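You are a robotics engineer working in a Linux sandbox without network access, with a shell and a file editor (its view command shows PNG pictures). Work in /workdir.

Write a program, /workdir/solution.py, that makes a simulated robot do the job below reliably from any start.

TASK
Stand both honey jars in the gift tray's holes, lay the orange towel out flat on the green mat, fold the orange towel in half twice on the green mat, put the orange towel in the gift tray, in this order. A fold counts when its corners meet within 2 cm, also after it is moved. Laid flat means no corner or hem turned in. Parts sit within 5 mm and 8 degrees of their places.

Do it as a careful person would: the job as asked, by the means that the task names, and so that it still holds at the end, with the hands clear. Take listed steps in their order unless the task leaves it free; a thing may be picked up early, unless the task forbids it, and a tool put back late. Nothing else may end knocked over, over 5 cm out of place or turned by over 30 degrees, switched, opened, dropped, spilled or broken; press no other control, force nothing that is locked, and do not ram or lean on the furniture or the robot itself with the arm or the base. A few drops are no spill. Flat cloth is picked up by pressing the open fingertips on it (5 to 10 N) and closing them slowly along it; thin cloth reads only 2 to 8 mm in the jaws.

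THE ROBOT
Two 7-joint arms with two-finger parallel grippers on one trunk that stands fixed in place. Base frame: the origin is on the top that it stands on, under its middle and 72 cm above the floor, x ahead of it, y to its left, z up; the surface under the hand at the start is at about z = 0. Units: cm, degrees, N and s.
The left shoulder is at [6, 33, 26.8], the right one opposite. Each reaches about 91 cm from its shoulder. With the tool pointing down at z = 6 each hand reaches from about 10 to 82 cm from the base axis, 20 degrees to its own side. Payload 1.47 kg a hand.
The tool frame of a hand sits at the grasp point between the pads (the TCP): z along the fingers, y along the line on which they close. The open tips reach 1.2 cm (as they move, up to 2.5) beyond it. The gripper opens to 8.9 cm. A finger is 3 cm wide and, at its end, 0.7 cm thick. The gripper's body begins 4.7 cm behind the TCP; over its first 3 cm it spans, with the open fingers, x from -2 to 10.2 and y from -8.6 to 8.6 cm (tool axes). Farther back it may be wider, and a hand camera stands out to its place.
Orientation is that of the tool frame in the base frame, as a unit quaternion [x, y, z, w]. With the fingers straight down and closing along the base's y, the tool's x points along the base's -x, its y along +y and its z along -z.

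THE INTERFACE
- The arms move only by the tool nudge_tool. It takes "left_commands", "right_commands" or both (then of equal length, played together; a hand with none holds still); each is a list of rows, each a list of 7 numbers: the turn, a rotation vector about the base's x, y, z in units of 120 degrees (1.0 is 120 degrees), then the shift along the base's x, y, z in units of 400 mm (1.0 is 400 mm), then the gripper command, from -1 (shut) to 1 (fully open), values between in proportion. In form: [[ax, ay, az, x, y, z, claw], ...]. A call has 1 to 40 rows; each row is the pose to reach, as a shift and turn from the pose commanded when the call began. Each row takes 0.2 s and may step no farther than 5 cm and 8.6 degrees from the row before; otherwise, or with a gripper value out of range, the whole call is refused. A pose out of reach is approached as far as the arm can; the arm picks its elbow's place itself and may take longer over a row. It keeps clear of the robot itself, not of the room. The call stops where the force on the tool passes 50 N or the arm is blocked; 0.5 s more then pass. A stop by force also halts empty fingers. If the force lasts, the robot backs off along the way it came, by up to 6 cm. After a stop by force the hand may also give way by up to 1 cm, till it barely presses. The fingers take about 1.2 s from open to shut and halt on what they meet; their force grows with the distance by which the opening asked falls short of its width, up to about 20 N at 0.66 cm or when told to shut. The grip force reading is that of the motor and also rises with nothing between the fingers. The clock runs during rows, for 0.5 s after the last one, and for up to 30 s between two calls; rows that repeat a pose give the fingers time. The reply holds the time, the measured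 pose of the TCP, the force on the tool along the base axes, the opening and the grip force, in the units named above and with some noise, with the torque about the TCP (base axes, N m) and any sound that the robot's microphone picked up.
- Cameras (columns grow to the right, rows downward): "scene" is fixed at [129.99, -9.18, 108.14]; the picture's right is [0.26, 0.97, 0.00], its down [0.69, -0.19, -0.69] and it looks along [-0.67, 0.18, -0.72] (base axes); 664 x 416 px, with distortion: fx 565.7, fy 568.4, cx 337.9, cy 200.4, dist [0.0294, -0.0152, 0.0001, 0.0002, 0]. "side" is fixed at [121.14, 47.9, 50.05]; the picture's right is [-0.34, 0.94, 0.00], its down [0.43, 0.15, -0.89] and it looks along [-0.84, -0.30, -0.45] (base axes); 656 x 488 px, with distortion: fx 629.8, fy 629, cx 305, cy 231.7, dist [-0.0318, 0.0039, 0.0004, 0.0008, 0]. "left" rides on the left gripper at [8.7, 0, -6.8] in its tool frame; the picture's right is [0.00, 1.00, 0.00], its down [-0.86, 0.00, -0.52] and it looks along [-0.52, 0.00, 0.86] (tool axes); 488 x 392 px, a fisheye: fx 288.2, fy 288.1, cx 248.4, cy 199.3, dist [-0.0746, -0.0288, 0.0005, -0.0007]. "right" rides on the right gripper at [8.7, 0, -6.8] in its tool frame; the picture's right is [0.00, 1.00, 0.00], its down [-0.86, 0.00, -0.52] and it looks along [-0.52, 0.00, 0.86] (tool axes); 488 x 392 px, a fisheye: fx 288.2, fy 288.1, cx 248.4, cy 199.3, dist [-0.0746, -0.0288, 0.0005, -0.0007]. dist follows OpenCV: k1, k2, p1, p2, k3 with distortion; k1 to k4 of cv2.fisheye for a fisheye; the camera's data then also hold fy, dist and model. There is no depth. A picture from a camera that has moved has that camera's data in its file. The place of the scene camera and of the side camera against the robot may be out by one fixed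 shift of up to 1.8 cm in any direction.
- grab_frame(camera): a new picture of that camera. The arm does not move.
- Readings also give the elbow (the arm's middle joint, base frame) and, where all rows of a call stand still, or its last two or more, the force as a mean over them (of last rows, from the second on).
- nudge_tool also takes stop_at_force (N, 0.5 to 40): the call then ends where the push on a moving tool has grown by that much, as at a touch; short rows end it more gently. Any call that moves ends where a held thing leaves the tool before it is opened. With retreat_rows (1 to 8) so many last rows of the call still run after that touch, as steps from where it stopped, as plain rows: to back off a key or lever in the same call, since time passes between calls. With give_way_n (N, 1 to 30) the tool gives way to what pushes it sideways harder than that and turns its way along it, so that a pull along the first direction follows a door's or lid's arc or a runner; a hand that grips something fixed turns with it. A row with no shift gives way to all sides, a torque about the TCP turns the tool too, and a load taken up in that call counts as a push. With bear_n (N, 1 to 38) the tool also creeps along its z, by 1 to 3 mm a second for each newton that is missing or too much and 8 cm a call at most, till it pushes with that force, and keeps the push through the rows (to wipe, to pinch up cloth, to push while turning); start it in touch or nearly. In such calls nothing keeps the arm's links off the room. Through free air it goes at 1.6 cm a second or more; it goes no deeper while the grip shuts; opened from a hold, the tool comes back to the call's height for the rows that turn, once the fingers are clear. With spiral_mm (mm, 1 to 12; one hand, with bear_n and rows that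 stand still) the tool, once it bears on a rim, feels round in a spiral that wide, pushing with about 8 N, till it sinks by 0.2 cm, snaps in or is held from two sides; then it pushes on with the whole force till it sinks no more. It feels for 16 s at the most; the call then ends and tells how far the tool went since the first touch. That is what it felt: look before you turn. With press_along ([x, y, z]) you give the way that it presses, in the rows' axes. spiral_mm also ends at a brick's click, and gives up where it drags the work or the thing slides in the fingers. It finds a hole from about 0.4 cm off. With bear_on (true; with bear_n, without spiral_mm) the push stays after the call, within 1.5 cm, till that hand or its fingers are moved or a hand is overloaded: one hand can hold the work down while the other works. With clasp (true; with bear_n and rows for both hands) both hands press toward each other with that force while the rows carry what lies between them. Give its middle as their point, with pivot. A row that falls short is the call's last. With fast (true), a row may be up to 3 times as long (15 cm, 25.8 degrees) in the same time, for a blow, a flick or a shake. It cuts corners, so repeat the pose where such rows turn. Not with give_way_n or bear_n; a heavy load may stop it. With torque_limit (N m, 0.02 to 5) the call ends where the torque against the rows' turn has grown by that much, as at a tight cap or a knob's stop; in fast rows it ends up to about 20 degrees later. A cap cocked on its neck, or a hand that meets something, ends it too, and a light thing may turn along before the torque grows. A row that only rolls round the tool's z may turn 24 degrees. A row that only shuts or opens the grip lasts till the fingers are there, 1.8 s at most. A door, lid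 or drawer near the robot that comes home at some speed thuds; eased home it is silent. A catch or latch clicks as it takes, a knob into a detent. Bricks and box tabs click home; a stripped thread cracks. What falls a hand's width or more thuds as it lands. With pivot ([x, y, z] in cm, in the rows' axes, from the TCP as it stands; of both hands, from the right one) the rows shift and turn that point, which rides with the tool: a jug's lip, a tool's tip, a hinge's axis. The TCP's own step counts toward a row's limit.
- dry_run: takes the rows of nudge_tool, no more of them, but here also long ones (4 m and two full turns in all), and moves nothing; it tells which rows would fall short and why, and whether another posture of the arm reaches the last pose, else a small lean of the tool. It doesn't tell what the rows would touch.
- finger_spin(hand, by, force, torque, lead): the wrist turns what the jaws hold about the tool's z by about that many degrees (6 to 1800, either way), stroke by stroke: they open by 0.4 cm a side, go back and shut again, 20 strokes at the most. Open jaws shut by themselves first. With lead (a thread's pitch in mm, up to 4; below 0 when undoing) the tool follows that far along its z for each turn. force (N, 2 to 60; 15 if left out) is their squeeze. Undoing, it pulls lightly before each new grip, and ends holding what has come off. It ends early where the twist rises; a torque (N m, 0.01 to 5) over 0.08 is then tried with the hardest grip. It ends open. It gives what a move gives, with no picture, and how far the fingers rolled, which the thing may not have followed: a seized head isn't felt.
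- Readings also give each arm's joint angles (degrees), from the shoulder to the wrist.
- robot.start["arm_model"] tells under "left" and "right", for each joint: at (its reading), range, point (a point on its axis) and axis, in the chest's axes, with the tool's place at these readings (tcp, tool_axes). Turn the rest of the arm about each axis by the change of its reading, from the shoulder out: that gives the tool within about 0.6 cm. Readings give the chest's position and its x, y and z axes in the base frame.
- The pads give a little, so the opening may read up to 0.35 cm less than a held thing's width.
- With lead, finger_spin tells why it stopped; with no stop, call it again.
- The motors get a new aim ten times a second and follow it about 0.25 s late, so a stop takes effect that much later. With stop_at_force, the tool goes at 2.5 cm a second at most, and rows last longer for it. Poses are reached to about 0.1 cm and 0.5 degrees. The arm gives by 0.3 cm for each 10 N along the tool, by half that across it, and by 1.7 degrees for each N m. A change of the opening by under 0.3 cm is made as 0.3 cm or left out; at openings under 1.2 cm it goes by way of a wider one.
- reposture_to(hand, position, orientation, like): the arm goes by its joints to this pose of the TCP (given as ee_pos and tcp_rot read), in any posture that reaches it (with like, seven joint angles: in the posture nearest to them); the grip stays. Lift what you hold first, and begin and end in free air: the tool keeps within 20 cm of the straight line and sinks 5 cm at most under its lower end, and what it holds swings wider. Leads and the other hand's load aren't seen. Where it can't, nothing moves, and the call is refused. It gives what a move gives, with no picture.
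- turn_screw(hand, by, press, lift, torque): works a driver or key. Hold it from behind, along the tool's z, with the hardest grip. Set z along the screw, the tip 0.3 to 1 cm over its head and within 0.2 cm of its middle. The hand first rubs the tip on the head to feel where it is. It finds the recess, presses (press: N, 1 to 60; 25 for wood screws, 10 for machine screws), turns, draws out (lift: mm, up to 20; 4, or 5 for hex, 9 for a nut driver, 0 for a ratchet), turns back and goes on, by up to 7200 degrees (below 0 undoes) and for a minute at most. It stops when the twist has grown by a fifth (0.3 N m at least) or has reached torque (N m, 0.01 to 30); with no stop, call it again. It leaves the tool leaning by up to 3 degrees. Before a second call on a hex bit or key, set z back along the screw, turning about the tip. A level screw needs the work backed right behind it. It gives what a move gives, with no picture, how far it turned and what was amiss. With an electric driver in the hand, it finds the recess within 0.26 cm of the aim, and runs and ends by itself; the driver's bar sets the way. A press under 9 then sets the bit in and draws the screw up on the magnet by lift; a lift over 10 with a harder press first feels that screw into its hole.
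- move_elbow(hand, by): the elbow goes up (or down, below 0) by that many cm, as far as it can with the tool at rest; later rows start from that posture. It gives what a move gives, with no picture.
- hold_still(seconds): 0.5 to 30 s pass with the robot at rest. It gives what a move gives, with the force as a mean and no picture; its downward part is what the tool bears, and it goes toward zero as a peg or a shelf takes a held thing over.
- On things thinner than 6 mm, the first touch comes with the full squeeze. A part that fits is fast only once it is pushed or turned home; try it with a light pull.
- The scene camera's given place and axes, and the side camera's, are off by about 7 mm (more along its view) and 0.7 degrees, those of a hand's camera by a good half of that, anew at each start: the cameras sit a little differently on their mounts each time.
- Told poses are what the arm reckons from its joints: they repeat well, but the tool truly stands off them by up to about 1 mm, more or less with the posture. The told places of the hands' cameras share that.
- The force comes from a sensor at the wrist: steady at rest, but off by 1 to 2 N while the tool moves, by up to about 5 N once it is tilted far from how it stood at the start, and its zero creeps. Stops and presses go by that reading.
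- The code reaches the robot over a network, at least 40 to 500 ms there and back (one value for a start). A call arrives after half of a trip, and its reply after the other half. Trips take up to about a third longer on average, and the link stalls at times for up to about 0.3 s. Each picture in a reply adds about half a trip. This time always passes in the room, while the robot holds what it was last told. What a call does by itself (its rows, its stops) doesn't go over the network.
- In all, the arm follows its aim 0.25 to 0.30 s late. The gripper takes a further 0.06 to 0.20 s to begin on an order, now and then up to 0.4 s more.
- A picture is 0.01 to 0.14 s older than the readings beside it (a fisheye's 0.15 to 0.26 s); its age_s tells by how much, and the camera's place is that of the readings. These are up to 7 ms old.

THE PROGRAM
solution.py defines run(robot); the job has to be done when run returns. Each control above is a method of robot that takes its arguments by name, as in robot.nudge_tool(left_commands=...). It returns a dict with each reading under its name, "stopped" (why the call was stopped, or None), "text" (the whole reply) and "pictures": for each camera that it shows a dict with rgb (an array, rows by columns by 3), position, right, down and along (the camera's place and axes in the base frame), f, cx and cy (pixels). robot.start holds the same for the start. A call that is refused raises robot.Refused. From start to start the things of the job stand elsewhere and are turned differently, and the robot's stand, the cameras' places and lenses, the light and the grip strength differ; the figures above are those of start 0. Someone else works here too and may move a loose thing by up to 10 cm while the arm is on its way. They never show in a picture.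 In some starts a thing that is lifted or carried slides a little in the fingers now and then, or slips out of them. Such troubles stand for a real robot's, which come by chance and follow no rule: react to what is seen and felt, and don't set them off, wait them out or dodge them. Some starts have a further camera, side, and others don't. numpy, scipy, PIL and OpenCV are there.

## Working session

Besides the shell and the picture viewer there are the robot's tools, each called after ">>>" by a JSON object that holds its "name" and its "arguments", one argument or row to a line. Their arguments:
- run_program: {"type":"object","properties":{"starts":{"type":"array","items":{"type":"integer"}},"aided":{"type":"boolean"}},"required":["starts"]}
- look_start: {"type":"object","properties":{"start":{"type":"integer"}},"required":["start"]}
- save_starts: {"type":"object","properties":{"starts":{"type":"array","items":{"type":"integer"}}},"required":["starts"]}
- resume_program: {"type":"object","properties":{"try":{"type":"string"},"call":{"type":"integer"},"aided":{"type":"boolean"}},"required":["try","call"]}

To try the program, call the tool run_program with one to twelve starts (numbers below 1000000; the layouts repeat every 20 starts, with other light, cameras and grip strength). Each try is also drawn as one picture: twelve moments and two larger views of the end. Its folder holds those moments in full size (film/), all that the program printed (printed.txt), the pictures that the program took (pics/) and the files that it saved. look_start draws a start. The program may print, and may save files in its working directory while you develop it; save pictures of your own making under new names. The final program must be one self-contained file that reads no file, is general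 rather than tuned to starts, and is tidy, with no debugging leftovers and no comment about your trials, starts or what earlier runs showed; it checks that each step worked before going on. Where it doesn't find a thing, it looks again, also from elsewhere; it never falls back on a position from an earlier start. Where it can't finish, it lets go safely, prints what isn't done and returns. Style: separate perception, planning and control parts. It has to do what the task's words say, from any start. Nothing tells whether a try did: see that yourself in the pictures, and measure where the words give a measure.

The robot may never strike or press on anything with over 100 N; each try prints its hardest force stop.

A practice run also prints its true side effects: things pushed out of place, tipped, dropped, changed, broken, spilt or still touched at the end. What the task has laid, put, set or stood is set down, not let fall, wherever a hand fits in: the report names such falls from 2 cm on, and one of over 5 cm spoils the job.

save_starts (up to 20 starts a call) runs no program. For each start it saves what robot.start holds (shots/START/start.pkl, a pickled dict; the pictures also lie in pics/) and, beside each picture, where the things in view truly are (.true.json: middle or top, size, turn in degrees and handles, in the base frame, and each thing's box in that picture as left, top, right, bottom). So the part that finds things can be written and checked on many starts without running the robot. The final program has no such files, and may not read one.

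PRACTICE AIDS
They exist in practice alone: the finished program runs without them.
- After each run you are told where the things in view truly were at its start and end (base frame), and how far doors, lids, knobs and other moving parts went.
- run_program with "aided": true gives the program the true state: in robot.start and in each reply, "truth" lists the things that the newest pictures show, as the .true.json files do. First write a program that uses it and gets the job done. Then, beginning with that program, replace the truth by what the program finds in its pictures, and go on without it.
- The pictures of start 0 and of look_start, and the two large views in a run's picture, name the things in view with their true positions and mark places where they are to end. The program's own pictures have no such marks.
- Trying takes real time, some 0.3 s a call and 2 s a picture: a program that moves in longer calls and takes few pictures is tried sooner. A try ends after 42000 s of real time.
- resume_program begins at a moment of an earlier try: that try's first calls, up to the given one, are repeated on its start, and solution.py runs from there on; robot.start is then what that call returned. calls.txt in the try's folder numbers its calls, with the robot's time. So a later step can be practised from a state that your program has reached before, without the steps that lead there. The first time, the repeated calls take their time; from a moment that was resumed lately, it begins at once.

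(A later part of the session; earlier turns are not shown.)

```bash
cd /workdir && cat src/c_planning.py src/d_control.py
```

```text
# ----------------------------------------------------------------- planning

def pose(xy, z, yaw=180., lean=(0., 0.), gap=0.):
    """A hand's pose. At yaw 180 its camera is on the far side; lean is where and how far the fingers point."""
    return np.array([xy[0], xy[1], z, yaw, lean[0], lean[1], gap], float)


def changed(old, xy=None, z=None, yaw=None, lean=None, gap=None, shift=(0., 0., 0.)):
    new = old.copy()
    for part, value in ((slice(0, 2), xy), (2, z), (3, yaw), (slice(4, 6), lean), (6, gap)):
        if value is not None:
            new[part] = value
    new[:3] += shift
    return new


def raised(old, by):
    return changed(old, shift=(0., 0., by))


def orientation(p):
    lean = Rotation.from_rotvec([p[5], -p[4], 0], degrees=True)
    return lean * Rotation.from_euler('z', p[3], degrees=True) * Rotation.from_quat([0, 1, 0, 0])


def pose_of(xyz, turned, yaw, gap):
    """The pose of a hand at that place and in that orientation; of its yaws, the one nearest to the given one."""
    fingers = turned.apply([0, 0, 1])
    lean = unit(fingers[:2]) * np.degrees(np.arccos(np.clip(-fingers[2], -1, 1)))
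    upright = Rotation.from_rotvec([-lean[1], lean[0], 0], degrees=True) * turned
    return pose(xyz, xyz[2], nearest_turn(bearing(upright.apply([-1, 0, 0])), yaw, 360.), lean, gap)


def other_than(hand):
    return HANDS[hand == 'left']


def nearest_hand(xy):
    return min(HANDS, key=lambda hand: np.linalg.norm(xy - SHOULDER[hand]))


def easy_yaw(hand, xy):
    """The yaw at which the wrist is in the middle of its range."""
    return bearing(xy - SHOULDER[hand]) + 180.


def lean_to_reach(hand, xy):
    """Close to its shoulder or to the trunk a hand has to point its fingers toward them."""
    inward = SHOULDER[hand] - xy
    return (unit(inward) * np.interp(np.linalg.norm(inward), [11., 14., 22.], [36., 22., 0.])
            - unit(xy) * np.interp(np.linalg.norm(xy), [8., 15.], [20., 0.]))


def wrists_have_room(station):
    wrists = {hand: (p[:3] - orientation(p).apply([0, 0, WRIST_TO_TOOL]))[:2] for hand, p in station.items()}
    return all(np.linalg.norm(wrist - SHOULDER[hand]) > 21.5 and np.linalg.norm(wrist) > 14.5
               for hand, wrist in wrists.items())


def level_lean(hand, xy, yaw):
    """The least lean that reaches the place with both fingertips at one height, if there is such a lean."""
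    leans = (pitch * heading(yaw) for pitch in sorted(range(-27, 28, 3), key=abs))
    return next((lean for lean in leans if wrists_have_room({hand: pose(xy, 0., yaw, lean)})), lean_to_reach(hand, xy))


def fingertips(hand, xy, height=0., yaw=180., gap=0., lean=(0., 0.)):
    """The pose that has the fingertips at that height over xy."""
    xy, pressing = np.asarray(xy), gap > 2. and height < 1.
    p = pose(xy, height, yaw, lean + (level_lean(hand, xy, yaw) if pressing else lean_to_reach(hand, xy)), gap)
    length = np.interp(gap, [4., 5., 6., 7., 8., FULL_GAP], [2.5, 2.4, 2.25, 2., 1.65, 1.2])
    p[:3] -= orientation(p).apply([0, 0, length])
    return raised(p, np.abs(orientation(p).as_matrix()[2, :2]) @ [1.2, .7])


def watching(xy, height, yaw=180., pitch=13.):
    """The pose that has the camera at that height over xy; at a pitch of 31 it looks straight down."""
    p = pose(xy, height, yaw, -pitch * heading(yaw), FULL_GAP)
    p[:3] -= orientation(p).apply(CAMERA_IN_TOOL)
    return p


def parked(hand):
    return pose(SHOULDER[hand] * [1, 1.55] + [25, 0], 28., gap=FULL_GAP)


def way_round(hand, start, goal, height, parts=5):
    """Up to the height, in an arc round the shoulder, and down to the goal."""
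    def polar(p):
        out = p[:2] - SHOULDER[hand]
        lean = complex(*p[4:6]) / complex(*heading(p[3]))
        return np.array([np.linalg.norm(out), bearing(out), max(p[2], height), p[3], lean.real, lean.imag])

    way = [changed(start, z=max(start[2], height))]
    for radius, azimuth, z, yaw, ahead, aside in np.linspace(polar(start), polar(goal), parts + 1)[1:]:
        lean = ahead * heading(yaw) + aside * heading(yaw + 90)
        way.append(pose(SHOULDER[hand] + radius * heading(azimuth), z, yaw, lean, goal[6]))
    return way + [goal]


def jar_walls(jars):
    return np.array([[*(jar + JAR_RADIUS * heading(angle)), z]
                     for jar in jars for angle in range(0, 360, 20) for z in (4., 6., 8.1)]).reshape(-1, 3)


def compartment_of(tray):
    return Rectangle(tray.place(*COMPARTMENT), nearest_turn(tray.turn, 0.), COMPARTMENT_SIZE)


def tray_rims(tray):
    return np.concatenate([np.linspace([*a, TRAY_RIM], [*b, TRAY_RIM], 40)
                           for corners in (tray.corners(), compartment_of(tray).corners())
                           for a, b in zip(corners, np.roll(corners, 1, 0))])


def clearance(grip, obstacles):
    """The room between the open gripper at that pose and those points."""
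    points = (obstacles - grip[:3]) @ orientation(grip).as_matrix()
    boxes = (([-1.5, -4.6, 0.], [1.5, 4.6, 2.5]), ([-1.5, -6., -2.], [1.5, 6., 0.]),
             ([-2., -8.6, -4.7], [2., 8.6, -2.]), ([-2., -8.6, -12.], [12., 8.6, -4.7]))
    return min(np.linalg.norm(points - np.clip(points, low, high), axis=1).min(initial=2.) for low, high in boxes)


def jar_grips(hand, jar, hole, others):
    """Pairs of poses, for taking the jar and for setting it in the hole, that keep it upright; the best first."""
    def choices(place, z, pitch):
        needed = lean_to_reach(hand, place)
        for off in range(-90, 91, 15):
            yaw = easy_yaw(hand, place) + off
            grip = pose(place, z, yaw, pitch * heading(yaw), JAR_GAP)
            room = clearance(grip, jar_walls(others))
            if room > .4 and grip[4:6] @ unit(needed) >= np.linalg.norm(needed) - 2:
                yield abs(off) / 30 - 2 * room, grip

    pairs = [(pitch / 5 + cost + more, take, put) for pitch in (0., 12., 20., 26., 32.)
             for cost, take in choices(jar, JAR_GRIP, pitch)
             for more, put in choices(hole, JAR_GRIP + TRAY_FLOOR, pitch)]
    return [pair[1:] for pair in sorted(pairs, key=lambda pair: pair[0])]


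def rightings(hand, middle, axis, spot, obstacles):
    """Pairs of poses for taking a fallen jar and for holding it over the spot, turned by up to 90 degrees toward upright."""
    tilt, easy = np.degrees(np.arccos(axis[2])), easy_yaw(hand, middle[:2])
    turn, needed = tilt if tilt < 80 else 90. if tilt < 105 else tilt - 90., lean_to_reach(hand, middle[:2])
    lids = [bearing(axis)] if 15 < tilt < 165 else easy + np.array([180., 135., 225., 90., 270.])
    for side, lid, depth in product((1, -1), lids, (1., 1.9)):
        yaw = nearest_turn(lid + 90. + 90. * side, easy, 360.)
        pitch = np.clip(needed @ heading(yaw), side * turn - 70., side * turn + 45.)
        take = pose(middle[:2], middle[2], yaw, needed + (pitch - needed @ heading(yaw)) * heading(yaw), JAR_GAP)
        take[:3] += (.3 + axis[2]) * axis - orientation(take).apply([0, 0, depth])
        if abs(yaw - easy) < 150. and clearance(take, obstacles) > .15:
            pitch -= side * turn
            yaw = easy_yaw(hand, spot) - 90. * (pitch < -15.)
            yield take, pose(spot, 9., yaw, pitch * heading(yaw))


def freeing(hand, middle, axis, spot, obstacles):
    """Poses between which the fingers, astride a lying jar, slide it into the open."""
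    offsets = middle[:2] - obstacles[:, :2]
    distances = np.linalg.norm(offsets, axis=1)
    shift = 3.5 * unit(unit(distances ** -4) @ offsets) if distances.min() < 8. else 6. * unit(spot - middle[:2])
    yaw = nearest_turn(bearing(axis), easy_yaw(hand, middle[:2]))
    return [fingertips(hand, xy, middle[2] + .75 * JAR_RADIUS, yaw, 3.5) for xy in (middle[:2], middle[:2] + shift)]


def distance_to_way(way, xy):
    points = np.concatenate([np.linspace(a[:2], b[:2], 8) for a, b in zip(way, way[1:])])
    return np.linalg.norm(points - xy, axis=1).min()


def both_hands(middle, span, height, line=-90., yaw=180., lean=(0., 0.), gap=0.):
    """Poses for both hands, span apart; line is the bearing from the left fingertips to the right ones."""
    half = heading(line) * span / 2
    return {hand: fingertips(hand, middle + side * half, height, yaw, gap, lean) for hand, side in zip(HANDS, (-1, 1))}


def in_turn(*stations):
    """Joins poses for several hands into a way for each."""
    return {hand: [station[hand] for station in stations] for hand in stations[0]}


def tip_grip(hand, tip, inward, gap):
    """The pose for pinching a corner that lies alone."""
    at = tip + (gap / 2 + .45) * inward
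    return fingertips(hand, at, 0., nearest_turn(bearing(inward) + 90., (easy_yaw(hand, at) + 180) / 2), gap)


def laying_down(start, end, span, hanging):
    """Stations that trail cloth from both hands, from start toward end.

    The way sinks at 45 degrees, but less steeply while the cloth touches down, so that its hem is drawn out.
    """
    length, along, drop = np.linalg.norm(end - start), unit(end - start), hanging + 1.2
    spare = max(length - drop, 3.)
    for part in np.linspace(0, 1, 9):
        done = min(part * drop + spare * np.interp(part, [0, .25, 1], [0, .6, 1]), length)
        yield both_hands(start + along * done, span, hanging + 2. - part * drop)


def combing(sheet, span, brink, crease, most_roll):
    """Stations that take a sheet, lifted by its middle line, to lie doubled with its crease at that place.

    The halves are turned to face the robot, hung over the table's edge and drawn back across it, which keeps
    them straight and together. The hands roll toward the halves, so that the outer one isn't drawn shorter.
    """
    hanging, y = sheet.size[1] / 2, crease[1]

    def across(x, height, roll):
        return both_hands(np.array([x, y]), span, height, yaw=90., lean=(roll, 0.))

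    roll = next((roll for roll in range(most_roll, 0, -5) if wrists_have_room(across(crease[0], 1., roll))), 0)
    turning = np.linspace([*sheet.middle, sheet.turn], [min(brink - 8., 46.), y, -90.], 7)
    return [*(both_hands(np.array(xy), span, hanging + 1.5, line, line + 180.) for *xy, line in turning),
            *[across(brink + 3., hanging + 1.5, most_roll + 10.)] * 3, across(brink + 3., .57 * hanging, most_roll + 10.),
            across(brink - .77 * hanging, .57 * hanging, roll + 10.), across(crease[0], 1., roll)]


def pressing_out(hand, packet, height):
    """Pairs of poses in which one finger holds the packet while the other strokes its hem away from the spine."""
    def astride(behind_spine, gap):
        spot = packet.place(2. - packet.size[0] / 2, packet.size[1] / 2 - behind_spine - gap / 2)
        return fingertips(hand, spot, height, nearest_turn(packet.turn, 135.), gap)

    return [(astride(1.4, 4.5), astride(1.4, 7.5)), (astride(6., 3.), astride(6., 8.))]


def raising_spine(packet):
    """The right hand's poses for pinching a pleat into the packet's closed corner and for holding that up."""
    spot, outward = packet.place(*(packet.size / 2 - [4.2, 1.3])), heading(packet.turn + 90.)
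    return [fingertips('right', spot, height, packet.turn + 90., gap, pitch * outward)
            for height, gap, pitch in ((.3, 6.8, 15.), (8.5, 0., 40.))]


def clamping_spine(packet, pleat):
    """The left hand's way to have the spine between its fingers, where that hangs below the raised pleat."""
    hanging = orientation(pose((0, 0), 0, packet.turn + 90., 25. * heading(packet.turn + 90.)))
    hanging *= Rotation.from_euler('x', -15., degrees=True)
    turned = hanging * Rotation.from_euler('y', 90., degrees=True)
    return [pose_of(pleat + hanging.apply([inward, 0., below]), turned, packet.turn + 90., 6.)
            for inward, below in ((-8.6, 1.5), (-6.6, 4.2), (-.6, 4.2))]


def over_the_rim(held, compartment):
    """The low way on which a packet, held by its spine at that place, is drawn into the compartment from its side."""
    def rolled(xy, height, roll):
        return fingertips('left', xy, height, compartment.turn + 180., lean=-roll * compartment.axes()[1])

    return [rolled(held + [2., 3.], 5., 40.)] + [
        rolled(compartment.place(0., y), height, roll)
        for y, height, roll in ((-19.6, 5, 30), (-13.6, 9, 35), (-7.6, 10, 45), (-2.6, 8, 45), (2.6, 5, 40), (5.4, 1.8, 25))]


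def spreading_place(mat):
    """Where the towel is to lie flat: far out on the mat, and a little askew if it has to pass the robot's foot."""
    size = np.array([TOWEL_WIDTH, TOWEL_LENGTH])
    far, right = min(mat.corners()[:, 0].max() - 3.7, 56.), mat.corners()[:, 1].min() + 3.
    foot = SHOULDER['left'][0] + FOOT_RADIUS
    if far - TOWEL_WIDTH > foot:
        return Rectangle(size / 2 + [far - TOWEL_WIDTH, right], 0., size)
    return Rectangle(size / 2 + [foot - 1.3, right], -5., size)


# ------------------------------------------------------------------ control

class Arms:
    """Moves the two hands along straight lines between poses and keeps the newest readings."""

    def __init__(self, robot):
        self.robot = robot
        self.readings = dict(robot.start)
        self.aim = {}
        for hand in HANDS:
            self.aim[hand] = pose((0, 0), 0, gap=FULL_GAP)
            self.adopt_measured(hand)

    def at(self, hand):
        return np.array(self.readings[hand + '_ee_pos'], float)

    def turned(self, hand):
        return Rotation.from_quat(self.readings[hand + '_tcp_rot'])

    def tips(self, hand):
        return self.at(hand) + self.turned(hand).apply([0, 0, 2.5])

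    def span(self):
        return np.linalg.norm(self.tips('left') - self.tips('right'))

    def width(self, hand):
        return self.readings[hand + '_grip_width']

    def call(self, control, **arguments):
        try:
            reply = getattr(self.robot, control)(**arguments)
        except self.robot.Refused as refusal:
            raise Setback(f'{control} was refused: {refusal}')
        self.readings.update(reply)
        return reply

    def adopt_measured(self, hand):
        self.aim[hand] = pose_of(self.at(hand), self.turned(hand), self.aim[hand][3], self.aim[hand][6])

    def commands(self, paths):
        rows = {}
        for hand, poses in paths.items():
            back = self.turned(hand).inv()
            rows[hand + '_commands'] = [
                [*((orientation(p) * back).as_rotvec(degrees=True) / 120).tolist(),
                 *((p[:3] - self.at(hand)) / 40).tolist(),
                 float(np.clip(2 * p[6] / FULL_GAP - 1, -1, 1))] for p in poses]
        return rows

    def interpolate(self, ways, step, turn):
        """Cuts the ways, lists of poses of equal length for each hand, into rows that keep in step."""
        paths = {hand: [] for hand in ways}
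        last = {hand: changed(self.aim[hand], xy=self.at(hand)[:2], z=self.at(hand)[2]) for hand in ways}
        for stops in zip(*ways.values()):
            stops = dict(zip(ways, stops))
            legs = [stops[hand] - last[hand] for hand in ways]
            count = int(np.ceil(max(max(np.linalg.norm(d[:3]) / step, (abs(d[3]) + np.linalg.norm(d[4:6])) / turn, 1)
                                    for d in legs)))
            for hand, d in zip(ways, legs):
                paths[hand] += [last[hand] + d * k / count for k in range(1, count + 1)]
            last = stops
        return paths

    def follow(self, ways, step=4.5, turn=7., **options):
        """Moves through the ways and returns why the move was stopped, or None."""
        paths = self.interpolate(ways, step, turn)
        count = len(next(iter(paths.values())))
        for first in range(0, count, 40):
            part = {hand: poses[first:first + 40] for hand, poses in paths.items()}
            stopped = self.call('nudge_tool', **self.commands(part), **options)['stopped']
            for hand, poses in part.items():
                self.aim[hand] = poses[-1].copy()
            if stopped or 'bear_n' in options or any(self.is_off(hand) for hand in part):
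                for hand in part:
                    self.adopt_measured(hand)
                return stopped or (None if 'bear_n' in options else 'fell short')
        return None

    def is_off(self, hand):
        twist = (orientation(self.aim[hand]) * self.turned(hand).inv()).magnitude()
        return np.linalg.norm(self.aim[hand][:3] - self.at(hand)) > 1.5 or np.degrees(twist) > 3

    def can_follow(self, ways):
        return 'fall short' not in self.robot.dry_run(**self.commands(self.interpolate(ways, 60., 60.)))['text']

    def reposture(self, hand, goal):
        """Goes to the pose with the elbow straight up and the wrist in the middle of its range."""
        azimuth, mirror = bearing(goal[:2] - SHOULDER[hand]), np.sign(SHOULDER[hand][1])
        like = [-mirror * azimuth, -15., 0., 110., 0., 75., mirror * (goal[3] - azimuth - 180.)]
        self.call('reposture_to', hand=hand, position=goal[:3].tolist(),
                  orientation=orientation(goal).as_quat().tolist(), like=np.array(like).tolist())
        self.aim[hand] = changed(goal, gap=self.aim[hand][6])
        self.adopt_measured(hand)

    def contortion(self, hand):
        """How awkwardly the arm stands: over 1 with the elbow far out to one side or the wrist flipped over."""
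        wrist = self.at(hand) - self.turned(hand).apply([0, 0, WRIST_TO_TOOL])
        aside = (self.readings[hand + '_elbow'][:2] - SHOULDER[hand]) @ normal(unit(wrist[:2] - SHOULDER[hand]))
        return max(abs(aside) / 24., abs(self.readings[hand + '_joint angles'][4]) / 125.)


class Hands(Arms):
    """What the hands can do with jars and cloth. A skill that doesn't work raises Setback."""

    def move(self, ways, **options):
        stopped = self.follow(ways, **options)
        if stopped:
            raise Setback(stopped)

    def is_in_the_way(self, hand, way, room):
        return distance_to_way([self.aim[other_than(hand)], *way], self.at(hand)[:2]) < room

    def travel(self, goals, height=16.):
        """Takes empty hands to their goals over everything that stands on the table; an idle hand makes room."""
        def ways():
            return {hand: way_round(hand, self.aim[hand], goal, height) + [goal] for hand, goal in goals.items()}

        for other in set(HANDS) - set(goals):
            if self.aim[other][6] > 2. and self.is_in_the_way(other, *ways().values(), 27.):
                self.rest([other])
            elif self.is_in_the_way(other, *ways().values(), 13.):
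                raise Setback('the hands are in the way of each other')
        if max(map(self.contortion, goals)) > 1. or self.follow(ways()):
            self.rest(list(goals))
            self.move(ways())

    def raise_elbows(self, hands):
        for hand in hands:
            if self.contortion(hand) > .25:
                with suppress(Setback):
                    self.call('move_elbow', hand=hand, by=15.)

    def rest(self, hands):
        """Takes empty hands aside and there, well apart, brings their arms out of any awkward posture."""
        apart = {hand: (self.at(hand) - self.at(other_than(hand)))[:2] for hand in hands}
        if any(np.linalg.norm(offset) < 16. for offset in apart.values()):
            self.follow({hand: [changed(self.aim[hand], shift=(*7. * unit(offset), 0.))] for hand, offset in apart.items()},
                        step=.5, stop_at_force=12.)
        stuck = self.follow({hand: way_round(hand, self.aim[hand], parked(hand), 18.) for hand in hands})
        if stuck:
            for hand in sorted(hands, key=lambda hand: np.linalg.norm(self.at(hand) - parked(hand)[:3])) * 2:
                out = self.at(hand)[:2] - SHOULDER[hand]
                xy = SHOULDER[hand] + unit(out) * np.clip(np.linalg.norm(out), 28., 34.)
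                self.follow({hand: [changed(self.aim[hand], z=max(self.at(hand)[2], 14.))]})
                self.follow({hand: [changed(self.aim[hand], xy=xy, z=24.)]})
                self.follow({hand: way_round(hand, self.aim[hand], parked(hand), 18.)})
        for hand in hands:
            if (stuck or self.contortion(hand) > .4) and self.at(hand)[2] > 18. and self.span() > 42.:
                with suppress(Setback):
                    self.reposture(hand, parked(hand))

    def picture(self, hand, goal, **others):
        self.travel({hand: goal, **others})
        return self.snapshot(hand)

    def snapshot(self, hand):
        return self.call('grab_frame', camera=hand)['pictures'][hand]

    def set_gap(self, hands, gap):
        self.follow({hand: [changed(self.aim[hand], gap=gap)] * 2 for hand in hands})

    def lower(self, hand, goal, force):
        """Goes to the goal unless the hand touches something first, and tells whether it did."""
        return self.follow({hand: [goal]}, step=.5, stop_at_force=force) is not None

    def let_go(self, hands, gap=4.):
        self.set_gap(hands, gap)
        up = {hand: [raised(self.aim[hand], 6.)] for hand in hands}
        if self.follow(up):
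            self.follow(up)

    def take_jar(self, hand, grip):
        self.travel({hand: raised(grip, 5.3)}, 12.)
        if self.lower(hand, grip, 5.):
            raise Setback('the fingers met something beside the jar')
        self.set_gap([hand], 0.)
        if abs(self.width(hand) - 2 * JAR_RADIUS) > .5:
            raise Setback('the jar is not in the fingers')

    def seat_jar(self, hand, seated):
        """Lowers the held jar into a hole, feeling for it if the jar lands on the rim."""
        self.lower(hand, raised(seated, -.6), 4.)
        if 1.4 < self.at(hand)[2] - seated[2] < 2.8:
            self.follow({hand: [self.aim[hand]] * 3}, bear_n=8., spiral_mm=5., press_along=[0, 0, -1])
        if self.at(hand)[2] > seated[2] + 1.6:
            raise Setback('the jar did not go into the hole')

    def reach_down(self, poses):
        self.travel({hand: raised(p, 5.) for hand, p in poses.items()}, 12.)
        self.raise_elbows(poses)
        self.move({hand: [raised(p, .45)] for hand, p in poses.items()}, step=2.)

    def rise(self, hands, by=6.):
        self.move({hand: [raised(self.aim[hand], by)] for hand in hands}, step=by / 3)

    def pinch(self, grips, force=7., gathered=1.3):
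        self.reach_down(grips)
        self.gather(grips, gathered, force)

    def gather(self, hands, gathered, force):
        """Presses the open fingertips on the cloth, gathers a ridge between them, shuts on it and lifts it a little."""
        self.follow({hand: [changed(self.aim[hand], gap=gap) for gap in np.linspace(self.aim[hand][6], gathered, 7)]
                     for hand in hands}, bear_n=force, press_along=[0, 0, -1])
        self.set_gap(hands, 0.)
        self.rise(hands, 2.)
        self.check_held(hands)

    def press_open(self, hand, start, end):
        """Bears on the cloth with both fingertips and parts them."""
        self.reach_down({hand: start})
        self.follow({hand: [raised(p, .45) for p in [start] * 3 + list(np.linspace(start, end, 9))]},
                    bear_n=7.5, press_along=[0, 0, -1])
        self.rise([hand], 4.)

    def pin(self, hand):
        """Holds the cloth under the fingertips down till that hand is moved again."""
        self.follow({hand: [self.aim[hand]] * 2}, bear_n=8., bear_on=True, press_along=[0, 0, -1])

    def stroke(self, ways, force=4.):
        """Bears on the cloth under the fingertips, takes it along the ways and lifts off."""
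        self.follow({hand: [self.aim[hand]] + [raised(p, .3) for p in way] for hand, way in ways.items()},
                    step=.8, turn=5., bear_n=force, press_along=[0, 0, -1])
        self.rise(ways)

    def holds(self, hand):
        return self.aim[hand][6] < .5 and self.width(hand) >= ONE_LAYER

    def check_held(self, hands):
        if not all(self.holds(hand) for hand in hands):
            raise Setback('the fingers are empty')

    def put_back(self, hands):
        """Lowers the hands till they or what they hold touch down, and lets go."""
        self.follow({hand: [changed(self.aim[hand], z=3.1)] for hand in hands}, step=1., stop_at_force=4.)
        self.let_go(hands, max(4., *(self.width(hand) + 2.2 for hand in hands)))

    def carry(self, ways, step=3.):
        self.move(ways, step=step)
        self.check_held(ways)

    def stretch(self, middle, height, widest):
        """Draws the hands apart till the cloth between them is taut, or to the widest, and returns their distance."""
        self.follow(in_turn(both_hands(middle, widest, height)), step=.25, stop_at_force=2.5)
        self.check_held(HANDS)
        return self.span() - .2
```

```bash
cd /workdir && sed -n 1,260p src/e_job.py
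```

```text
# ------------------------------------------------------------------ the job

class Job:
    def __init__(self, robot):
        self.hands = Hands(robot)
        self.mounts = {hand: np.zeros(6) for hand in HANDS}
        self.mat = self.brink = self.tray = self.hem_phase = None

    # Looking

    def look(self, hand, goal, **others):
        return View(self.hands.picture(hand, goal, **others), self.mounts[hand])

    def search(self, what, lookouts, find):
        """Looks from one place after another till find makes the thing out."""
        for xy, height in lookouts:
            hand = nearest_hand(np.array(xy))
            other = other_than(hand)
            found = find(self.look(hand, watching(xy, height), **{other: parked(other)}))
            if found is not None:
                return found
        raise Setback(f'{what} is nowhere to be seen')

    def survey(self):
        """Finds the mat, and by its straight sides how the hand cameras truly sit."""
        self.hands.reposture('right', pose((35, -30), 30))
        self.hands.reposture('left', pose((38, 22), 32))
        mat = self.search('the mat', [((40, 12), 46), ((40, -20), 46), ((40, 40), 46)], rough_mat)
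        over = np.array([max(mat.middle[0], 32.), mat.middle[1]])
        pictures = [('left', self.hands.picture('left', watching(over + [0, y], height, yaw, pitch), right=parked('right')))
                    for y, height, yaw, pitch in ((-7, 42, 100, 31), (0, 46, 180, 20), (11, 40, 260, 25))]
        mat = Rectangle.around(np.concatenate([mat_points(View(picture)) for _, picture in pictures]))
        pictures += [('right', self.hands.picture('right', watching(over - [0, 8], 42, yaw, 25.), left=parked('left')))
                     for yaw in (200, 265)]
        self.mat, self.mounts = fit_mat(pictures, mat)
        self.brink = find_brink(View(pictures[0][1], self.mounts['left']), self.mat)

    def beside_mat(self, x, y):
        return np.array([max(self.mat.middle[0] + x, 30.), self.mat.middle[1] + y])

    def locate_tray(self):
        lookouts = [(self.beside_mat(x, y), 44) for x, y in ((4, 37), (12, 30), (-4, 42), (4, -37))]
        self.tray = self.search('the tray', lookouts, find_tray)

    def loose_jars(self, hand, seated):
        """Where jars stand beside the tray; if there are none, one that has fallen is stood there first."""
        def find(view):
            lids = [lid for lid in find_lids(view, view.origin[:2], 32.)
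                    if self.tray.outside(view.on_level(view.pixels(np.r_[lid, JAR_HEIGHT]), HOLE_RIM)) > -1.
                    and self.tray.outside(lid) > 1. and clear_of_robot(lid) > 0]
            righted = (self.right_jar(hand, near, 5., seated) for near in ([] if lids else find_stray_jars(view, seated)))
            return lids or next(([jar] for jar in righted if jar is not None), None)

        lookouts = [(self.beside_mat(x, y), 40) for x, y in ((2, 14), (4, 42), (8, -5), (-8, 0), (0, -20), (-12, 55))]
        return self.search('a jar', lookouts, find)

    def silhouette(self, xy, height=46., hand='left', z=.3, **others):
        return towel_on_mat(self.look(hand, watching(xy, height), **others), self.mat, self.brink, z)

    def measure(self, expected, z=.3):
        """Looks at the towel where it should lie as that rectangle; returns its silhouette and true rectangle."""
        cloth = self.silhouette(expected.middle, min(max(expected.size) + 6., 46.), z=z, right=parked('right'))
        return cloth, cloth.rectangle(expected.size)

    def measure_in_tray(self, compartment):
        cloth = towel_in_tray(self.look('left', watching(compartment.place(2., 0.), 31.)), compartment)
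        return cloth, cloth.rectangle(PACKET_SIZE)

    def locate_heap(self):
        lookouts = [(self.beside_mat(x, y), 44) for x, y in ((5, -22), (5, 5), (15, -35), (-5, -40))]
        with suppress(Setback):
            return self.search('the towel', lookouts, lambda view: find_heap(view, self.mat, self.tray))
        self.locate_tray()
        compartment = compartment_of(self.tray)
        cloth = self.measure_in_tray(compartment)[0]
        return compartment.place(*np.clip(compartment.local(cloth.inside.mean(0)), -3.5, 3.5))

    # The jars

    def stand_jars(self):
        self.locate_tray()
        hand = nearest_hand(self.tray.middle)
        holes = sorted(HOLES, key=lambda hole: np.linalg.norm(self.tray.place(*hole) - SHOULDER[hand]))
        if np.linalg.norm(lean_to_reach(hand, self.tray.place(*holes[0]))) < 5:
            holes.reverse()
        for count, hole in enumerate(holes):
            self.fill_hole(hand, hole, holes[:count])

    def look_closely(self, hand, xy, height, off=0.):
        return self.look(hand, fingertips(hand, xy, height, easy_yaw(hand, xy) + off, FULL_GAP))

    def fill_hole(self, hand, hole, filled):
        for count in range(7):
            place, seated = self.tray.place(*hole), [self.tray.place(*other) for other in filled]
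            for off in (-60., 60., 0.) if count else (0.,):
                view = self.look_closely(hand, place, 17., off)
                if any(np.linalg.norm(lid - place) < 1.1 for lid in find_lids(view, place, 5., JAR_HEIGHT + TRAY_FLOOR)):
                    return
            try:
                place = find_hole(view, place)
                if place is None:
                    raise Setback('the hole is not where it was')
                self.move_jar(hand, place, seated)
            except Setback:
                self.free_hands()
                self.locate_tray()
                with suppress(Setback):
                    self.right_jar(hand, self.tray.place(*np.mean(HOLES, axis=0)), 9., seated)
                self.free_hands()
        raise Setback('a jar does not stand in its hole')

    def move_jar(self, hand, hole, seated):
        jars = sorted(self.loose_jars(hand, seated), key=lambda jar: min(
            np.linalg.norm(jar - hole), 2 * np.linalg.norm(jar - self.open_spot(hand))))
        others = jars[1:] + seated
        for take, put in jar_grips(hand, jars[0], hole, others)[:12]:
            if self.hands.can_follow({hand: way_round(hand, self.hands.aim[hand], take, 16.)
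                                      + way_round(hand, take, put, 16.)}):
                break
        else:
            raise Setback('the jar is out of reach')
        view = self.look(hand, changed(take, z=19., gap=FULL_GAP))
        lids = [lid for lid in find_lids(view, jars[0], 14.) if all(np.linalg.norm(lid - other) > 2. for other in others)]
        if not lids:
            self.right_jar(hand, jars[0], 9., others)
        lids = [lid for lid in lids if np.linalg.norm(lid - jars[0]) < 2.]
        if not lids:
            raise Setback('the jar is not where it was')
        take = changed(take, xy=lids[0])
        self.hands.take_jar(hand, take)
        take, put = changed(take, gap=0.), changed(put, gap=0.)
        way = way_round(hand, take, raised(put, 5.), JAR_GRIP + TRAY_RIM + 2.)
        if any(distance_to_way(way, other) < 8.2 for other in others):
            way = way_round(hand, take, raised(put, 5.), JAR_GRIP + JAR_HEIGHT + 3.)
        self.hands.carry({hand: way})
        try:
            self.hands.seat_jar(hand, put)
        except Setback:
            self.hands.carry({hand: way_round(hand, self.hands.aim[hand], raised(take, 3.), 18.)})
            raise
        self.hands.let_go([hand], JAR_GAP - .3)

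    def open_spot(self, hand):
        return SHOULDER[hand] + 46. * unit(self.mat.middle + [13., -15.] - SHOULDER[hand])

    def right_jar(self, hand, near, reach, seated):
        """Stands the jar that has fallen near that place on the mat and returns where; None if there is no jar."""
        hands, spot = self.hands, self.open_spot(hand)
        obstacles = np.r_[tray_rims(self.tray), jar_walls(seated)]
        for _ in range(6):
            over = SHOULDER[hand] + unit(near - SHOULDER[hand]) * np.clip(np.linalg.norm(near - SHOULDER[hand]), 19., 62.)
            views = [self.look_closely(hand, over, 20., off) for off in (-90., 0., 90.)]
            for jar in find_standing_jars(views, near, reach):
                if all(np.linalg.norm(jar - other) > 3. for other in seated):
                    return jar
            jar = fit_jar(views, near, reach, seated)
            if jar is None:
                return None
            middle, axis = jar
            for take, put in rightings(hand, middle, axis, spot, obstacles):
                if hands.can_follow({hand: way_round(hand, hands.aim[hand], take, 16.)}):
                    hands.take_jar(hand, take)
                    hands.carry({hand: way_round(hand, hands.aim[hand], put, 17. if self.tray.outside(near) < 9. else 8.)})
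                    hands.put_back([hand])
                    hands.rest([hand])
                    near, reach = spot, 7.
                    break
            else:
                start, end = freeing(hand, middle, axis, spot, obstacles)
                hands.reach_down({hand: raised(start, .5)})
                hands.stroke({hand: [end]}, 3.)
                near, reach = end[:2], 7.
        raise Setback('a jar lies on its side')

    # Spreading the towel

    def insist(self, hands, pinch):
        """Calls pinch, with the number of the try, till it doesn't fail."""
        for count in range(2):
            try:
                return pinch(count)
            except Setback:
                self.hands.put_back([hand for hand in hands if self.hands.at(hand)[2] < 8.] or hands)
        return pinch(2)

    def take_tip(self, hand, over, direction, **others):
        """Pinches the corner that sticks out farthest in that direction."""
        def pinch(count):
            tip = self.silhouette(over, 36., hand, **others).tip(direction)
            self.hands.pinch({hand: tip_grip(hand, *tip, 4.7 + .8 * count)})

        self.insist([hand], pinch)

    def lane(self):
        """The x along which the towel is trailed, well away from the table's edge."""
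        return min(self.brink - 19., 36.)

    def trail(self, hand):
        """Trails the towel, held anywhere, over the mat; the left hand takes the corner that comes last."""
        x, y = self.lane(), self.mat.middle[1]
        side, first, clear = (1, min(y + 22., 28.), 42.) if hand == 'left' else (-1, y - 33., 24.)
        top = pose((x, first), 42.)
        self.hands.carry({hand: [changed(self.hands.aim[hand], z=clear), top, top, top] + [
            pose((x, first - side * along), z, lean=(0., -side * lean)) for along, z, lean in ((2, 39, 0), (42, 21, 15), (49, 4.5, 25))]})
        self.hands.let_go([hand], 6.)
        self.take_tip('left', (max(x, 31.), first - 22. * side), heading(90 * side), right=parked('right'))

    def take_heap(self, hand, heap):
        """Pinches the towel anywhere."""
        grip, other = fingertips(hand, heap, .3, 180., 7.), other_than(hand)
        self.hands.travel({other: parked(other), hand: raised(grip, 7.)})
        self.hands.lower(hand, grip, 4.)
        self.hands.gather([hand], 2., 5.)

    def take_corner(self):
        """Gets a corner of the towel into the left hand."""
        if not any(map(self.hands.holds, HANDS)):
            heap = self.locate_heap()
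            if self.mat.outside(heap) < -6.:
                self.take_tip('left', (max(heap[0], 32.), heap[1]), heading(-55.), right=parked('right'))
            else:
                self.take_heap('left' if heap[1] > self.mat.middle[1] else 'right', heap)
        if self.hands.holds('right'):
            self.trail('right')

    def take_diagonal(self, middle):
        """From one corner in the left hand to opposite corners in both; returns their distance."""
        hands, x = self.hands, self.lane() - 1.
        top, over = fingertips('left', (x, -2.), 53., lean=25. * heading(-50)), (max(x + 1., 31.), 8.)
        for _ in range(4):
            hands.carry({'left': [changed(hands.aim['left'], z=max(hands.aim['left'][2], 24.)), top, top, top,
                                  raised(top, -2.), pose((x + 1., 32), 37.), pose((x + 1., 37), 29.)]})
            tail = None
            with suppress(Setback):
                tail = self.silhouette(over, 36., 'right').tip(heading(-90))[0]
            if tail is None or tail[1] > 18.:
                hands.travel({'right': parked('right')})
                self.trail('left')
                continue
            self.take_tip('right', over, heading(-90))
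            hands.carry(in_turn(both_hands(middle, 30., 30.)))
            span = hands.stretch(middle, 30., 47.)
            if span > TOWEL_LENGTH - 4.:
                return span
            self.keep_towel_in('right')
            self.trail('right')
        raise Setback('the hands do not get opposite corners')

    def take_long_hem(self):
        """From any heap to both hands holding the ends of a long hem; returns their distance."""
        hands, near = self.hands, min(self.brink - 24., 25.)
        y = self.mat.middle[1] + near - 29.
        start, end = np.array([min(self.brink - 4., 53.), y]), np.array([near, y])
        self.take_corner()
        span = self.take_diagonal(start)
        self.lay(start, end, span, 25.)
        hands.carry(in_turn(*[both_hands(end, span - 3., 7.)] * 2))
        view = View(hands.snapshot('right'), self.mounts['right'])
```

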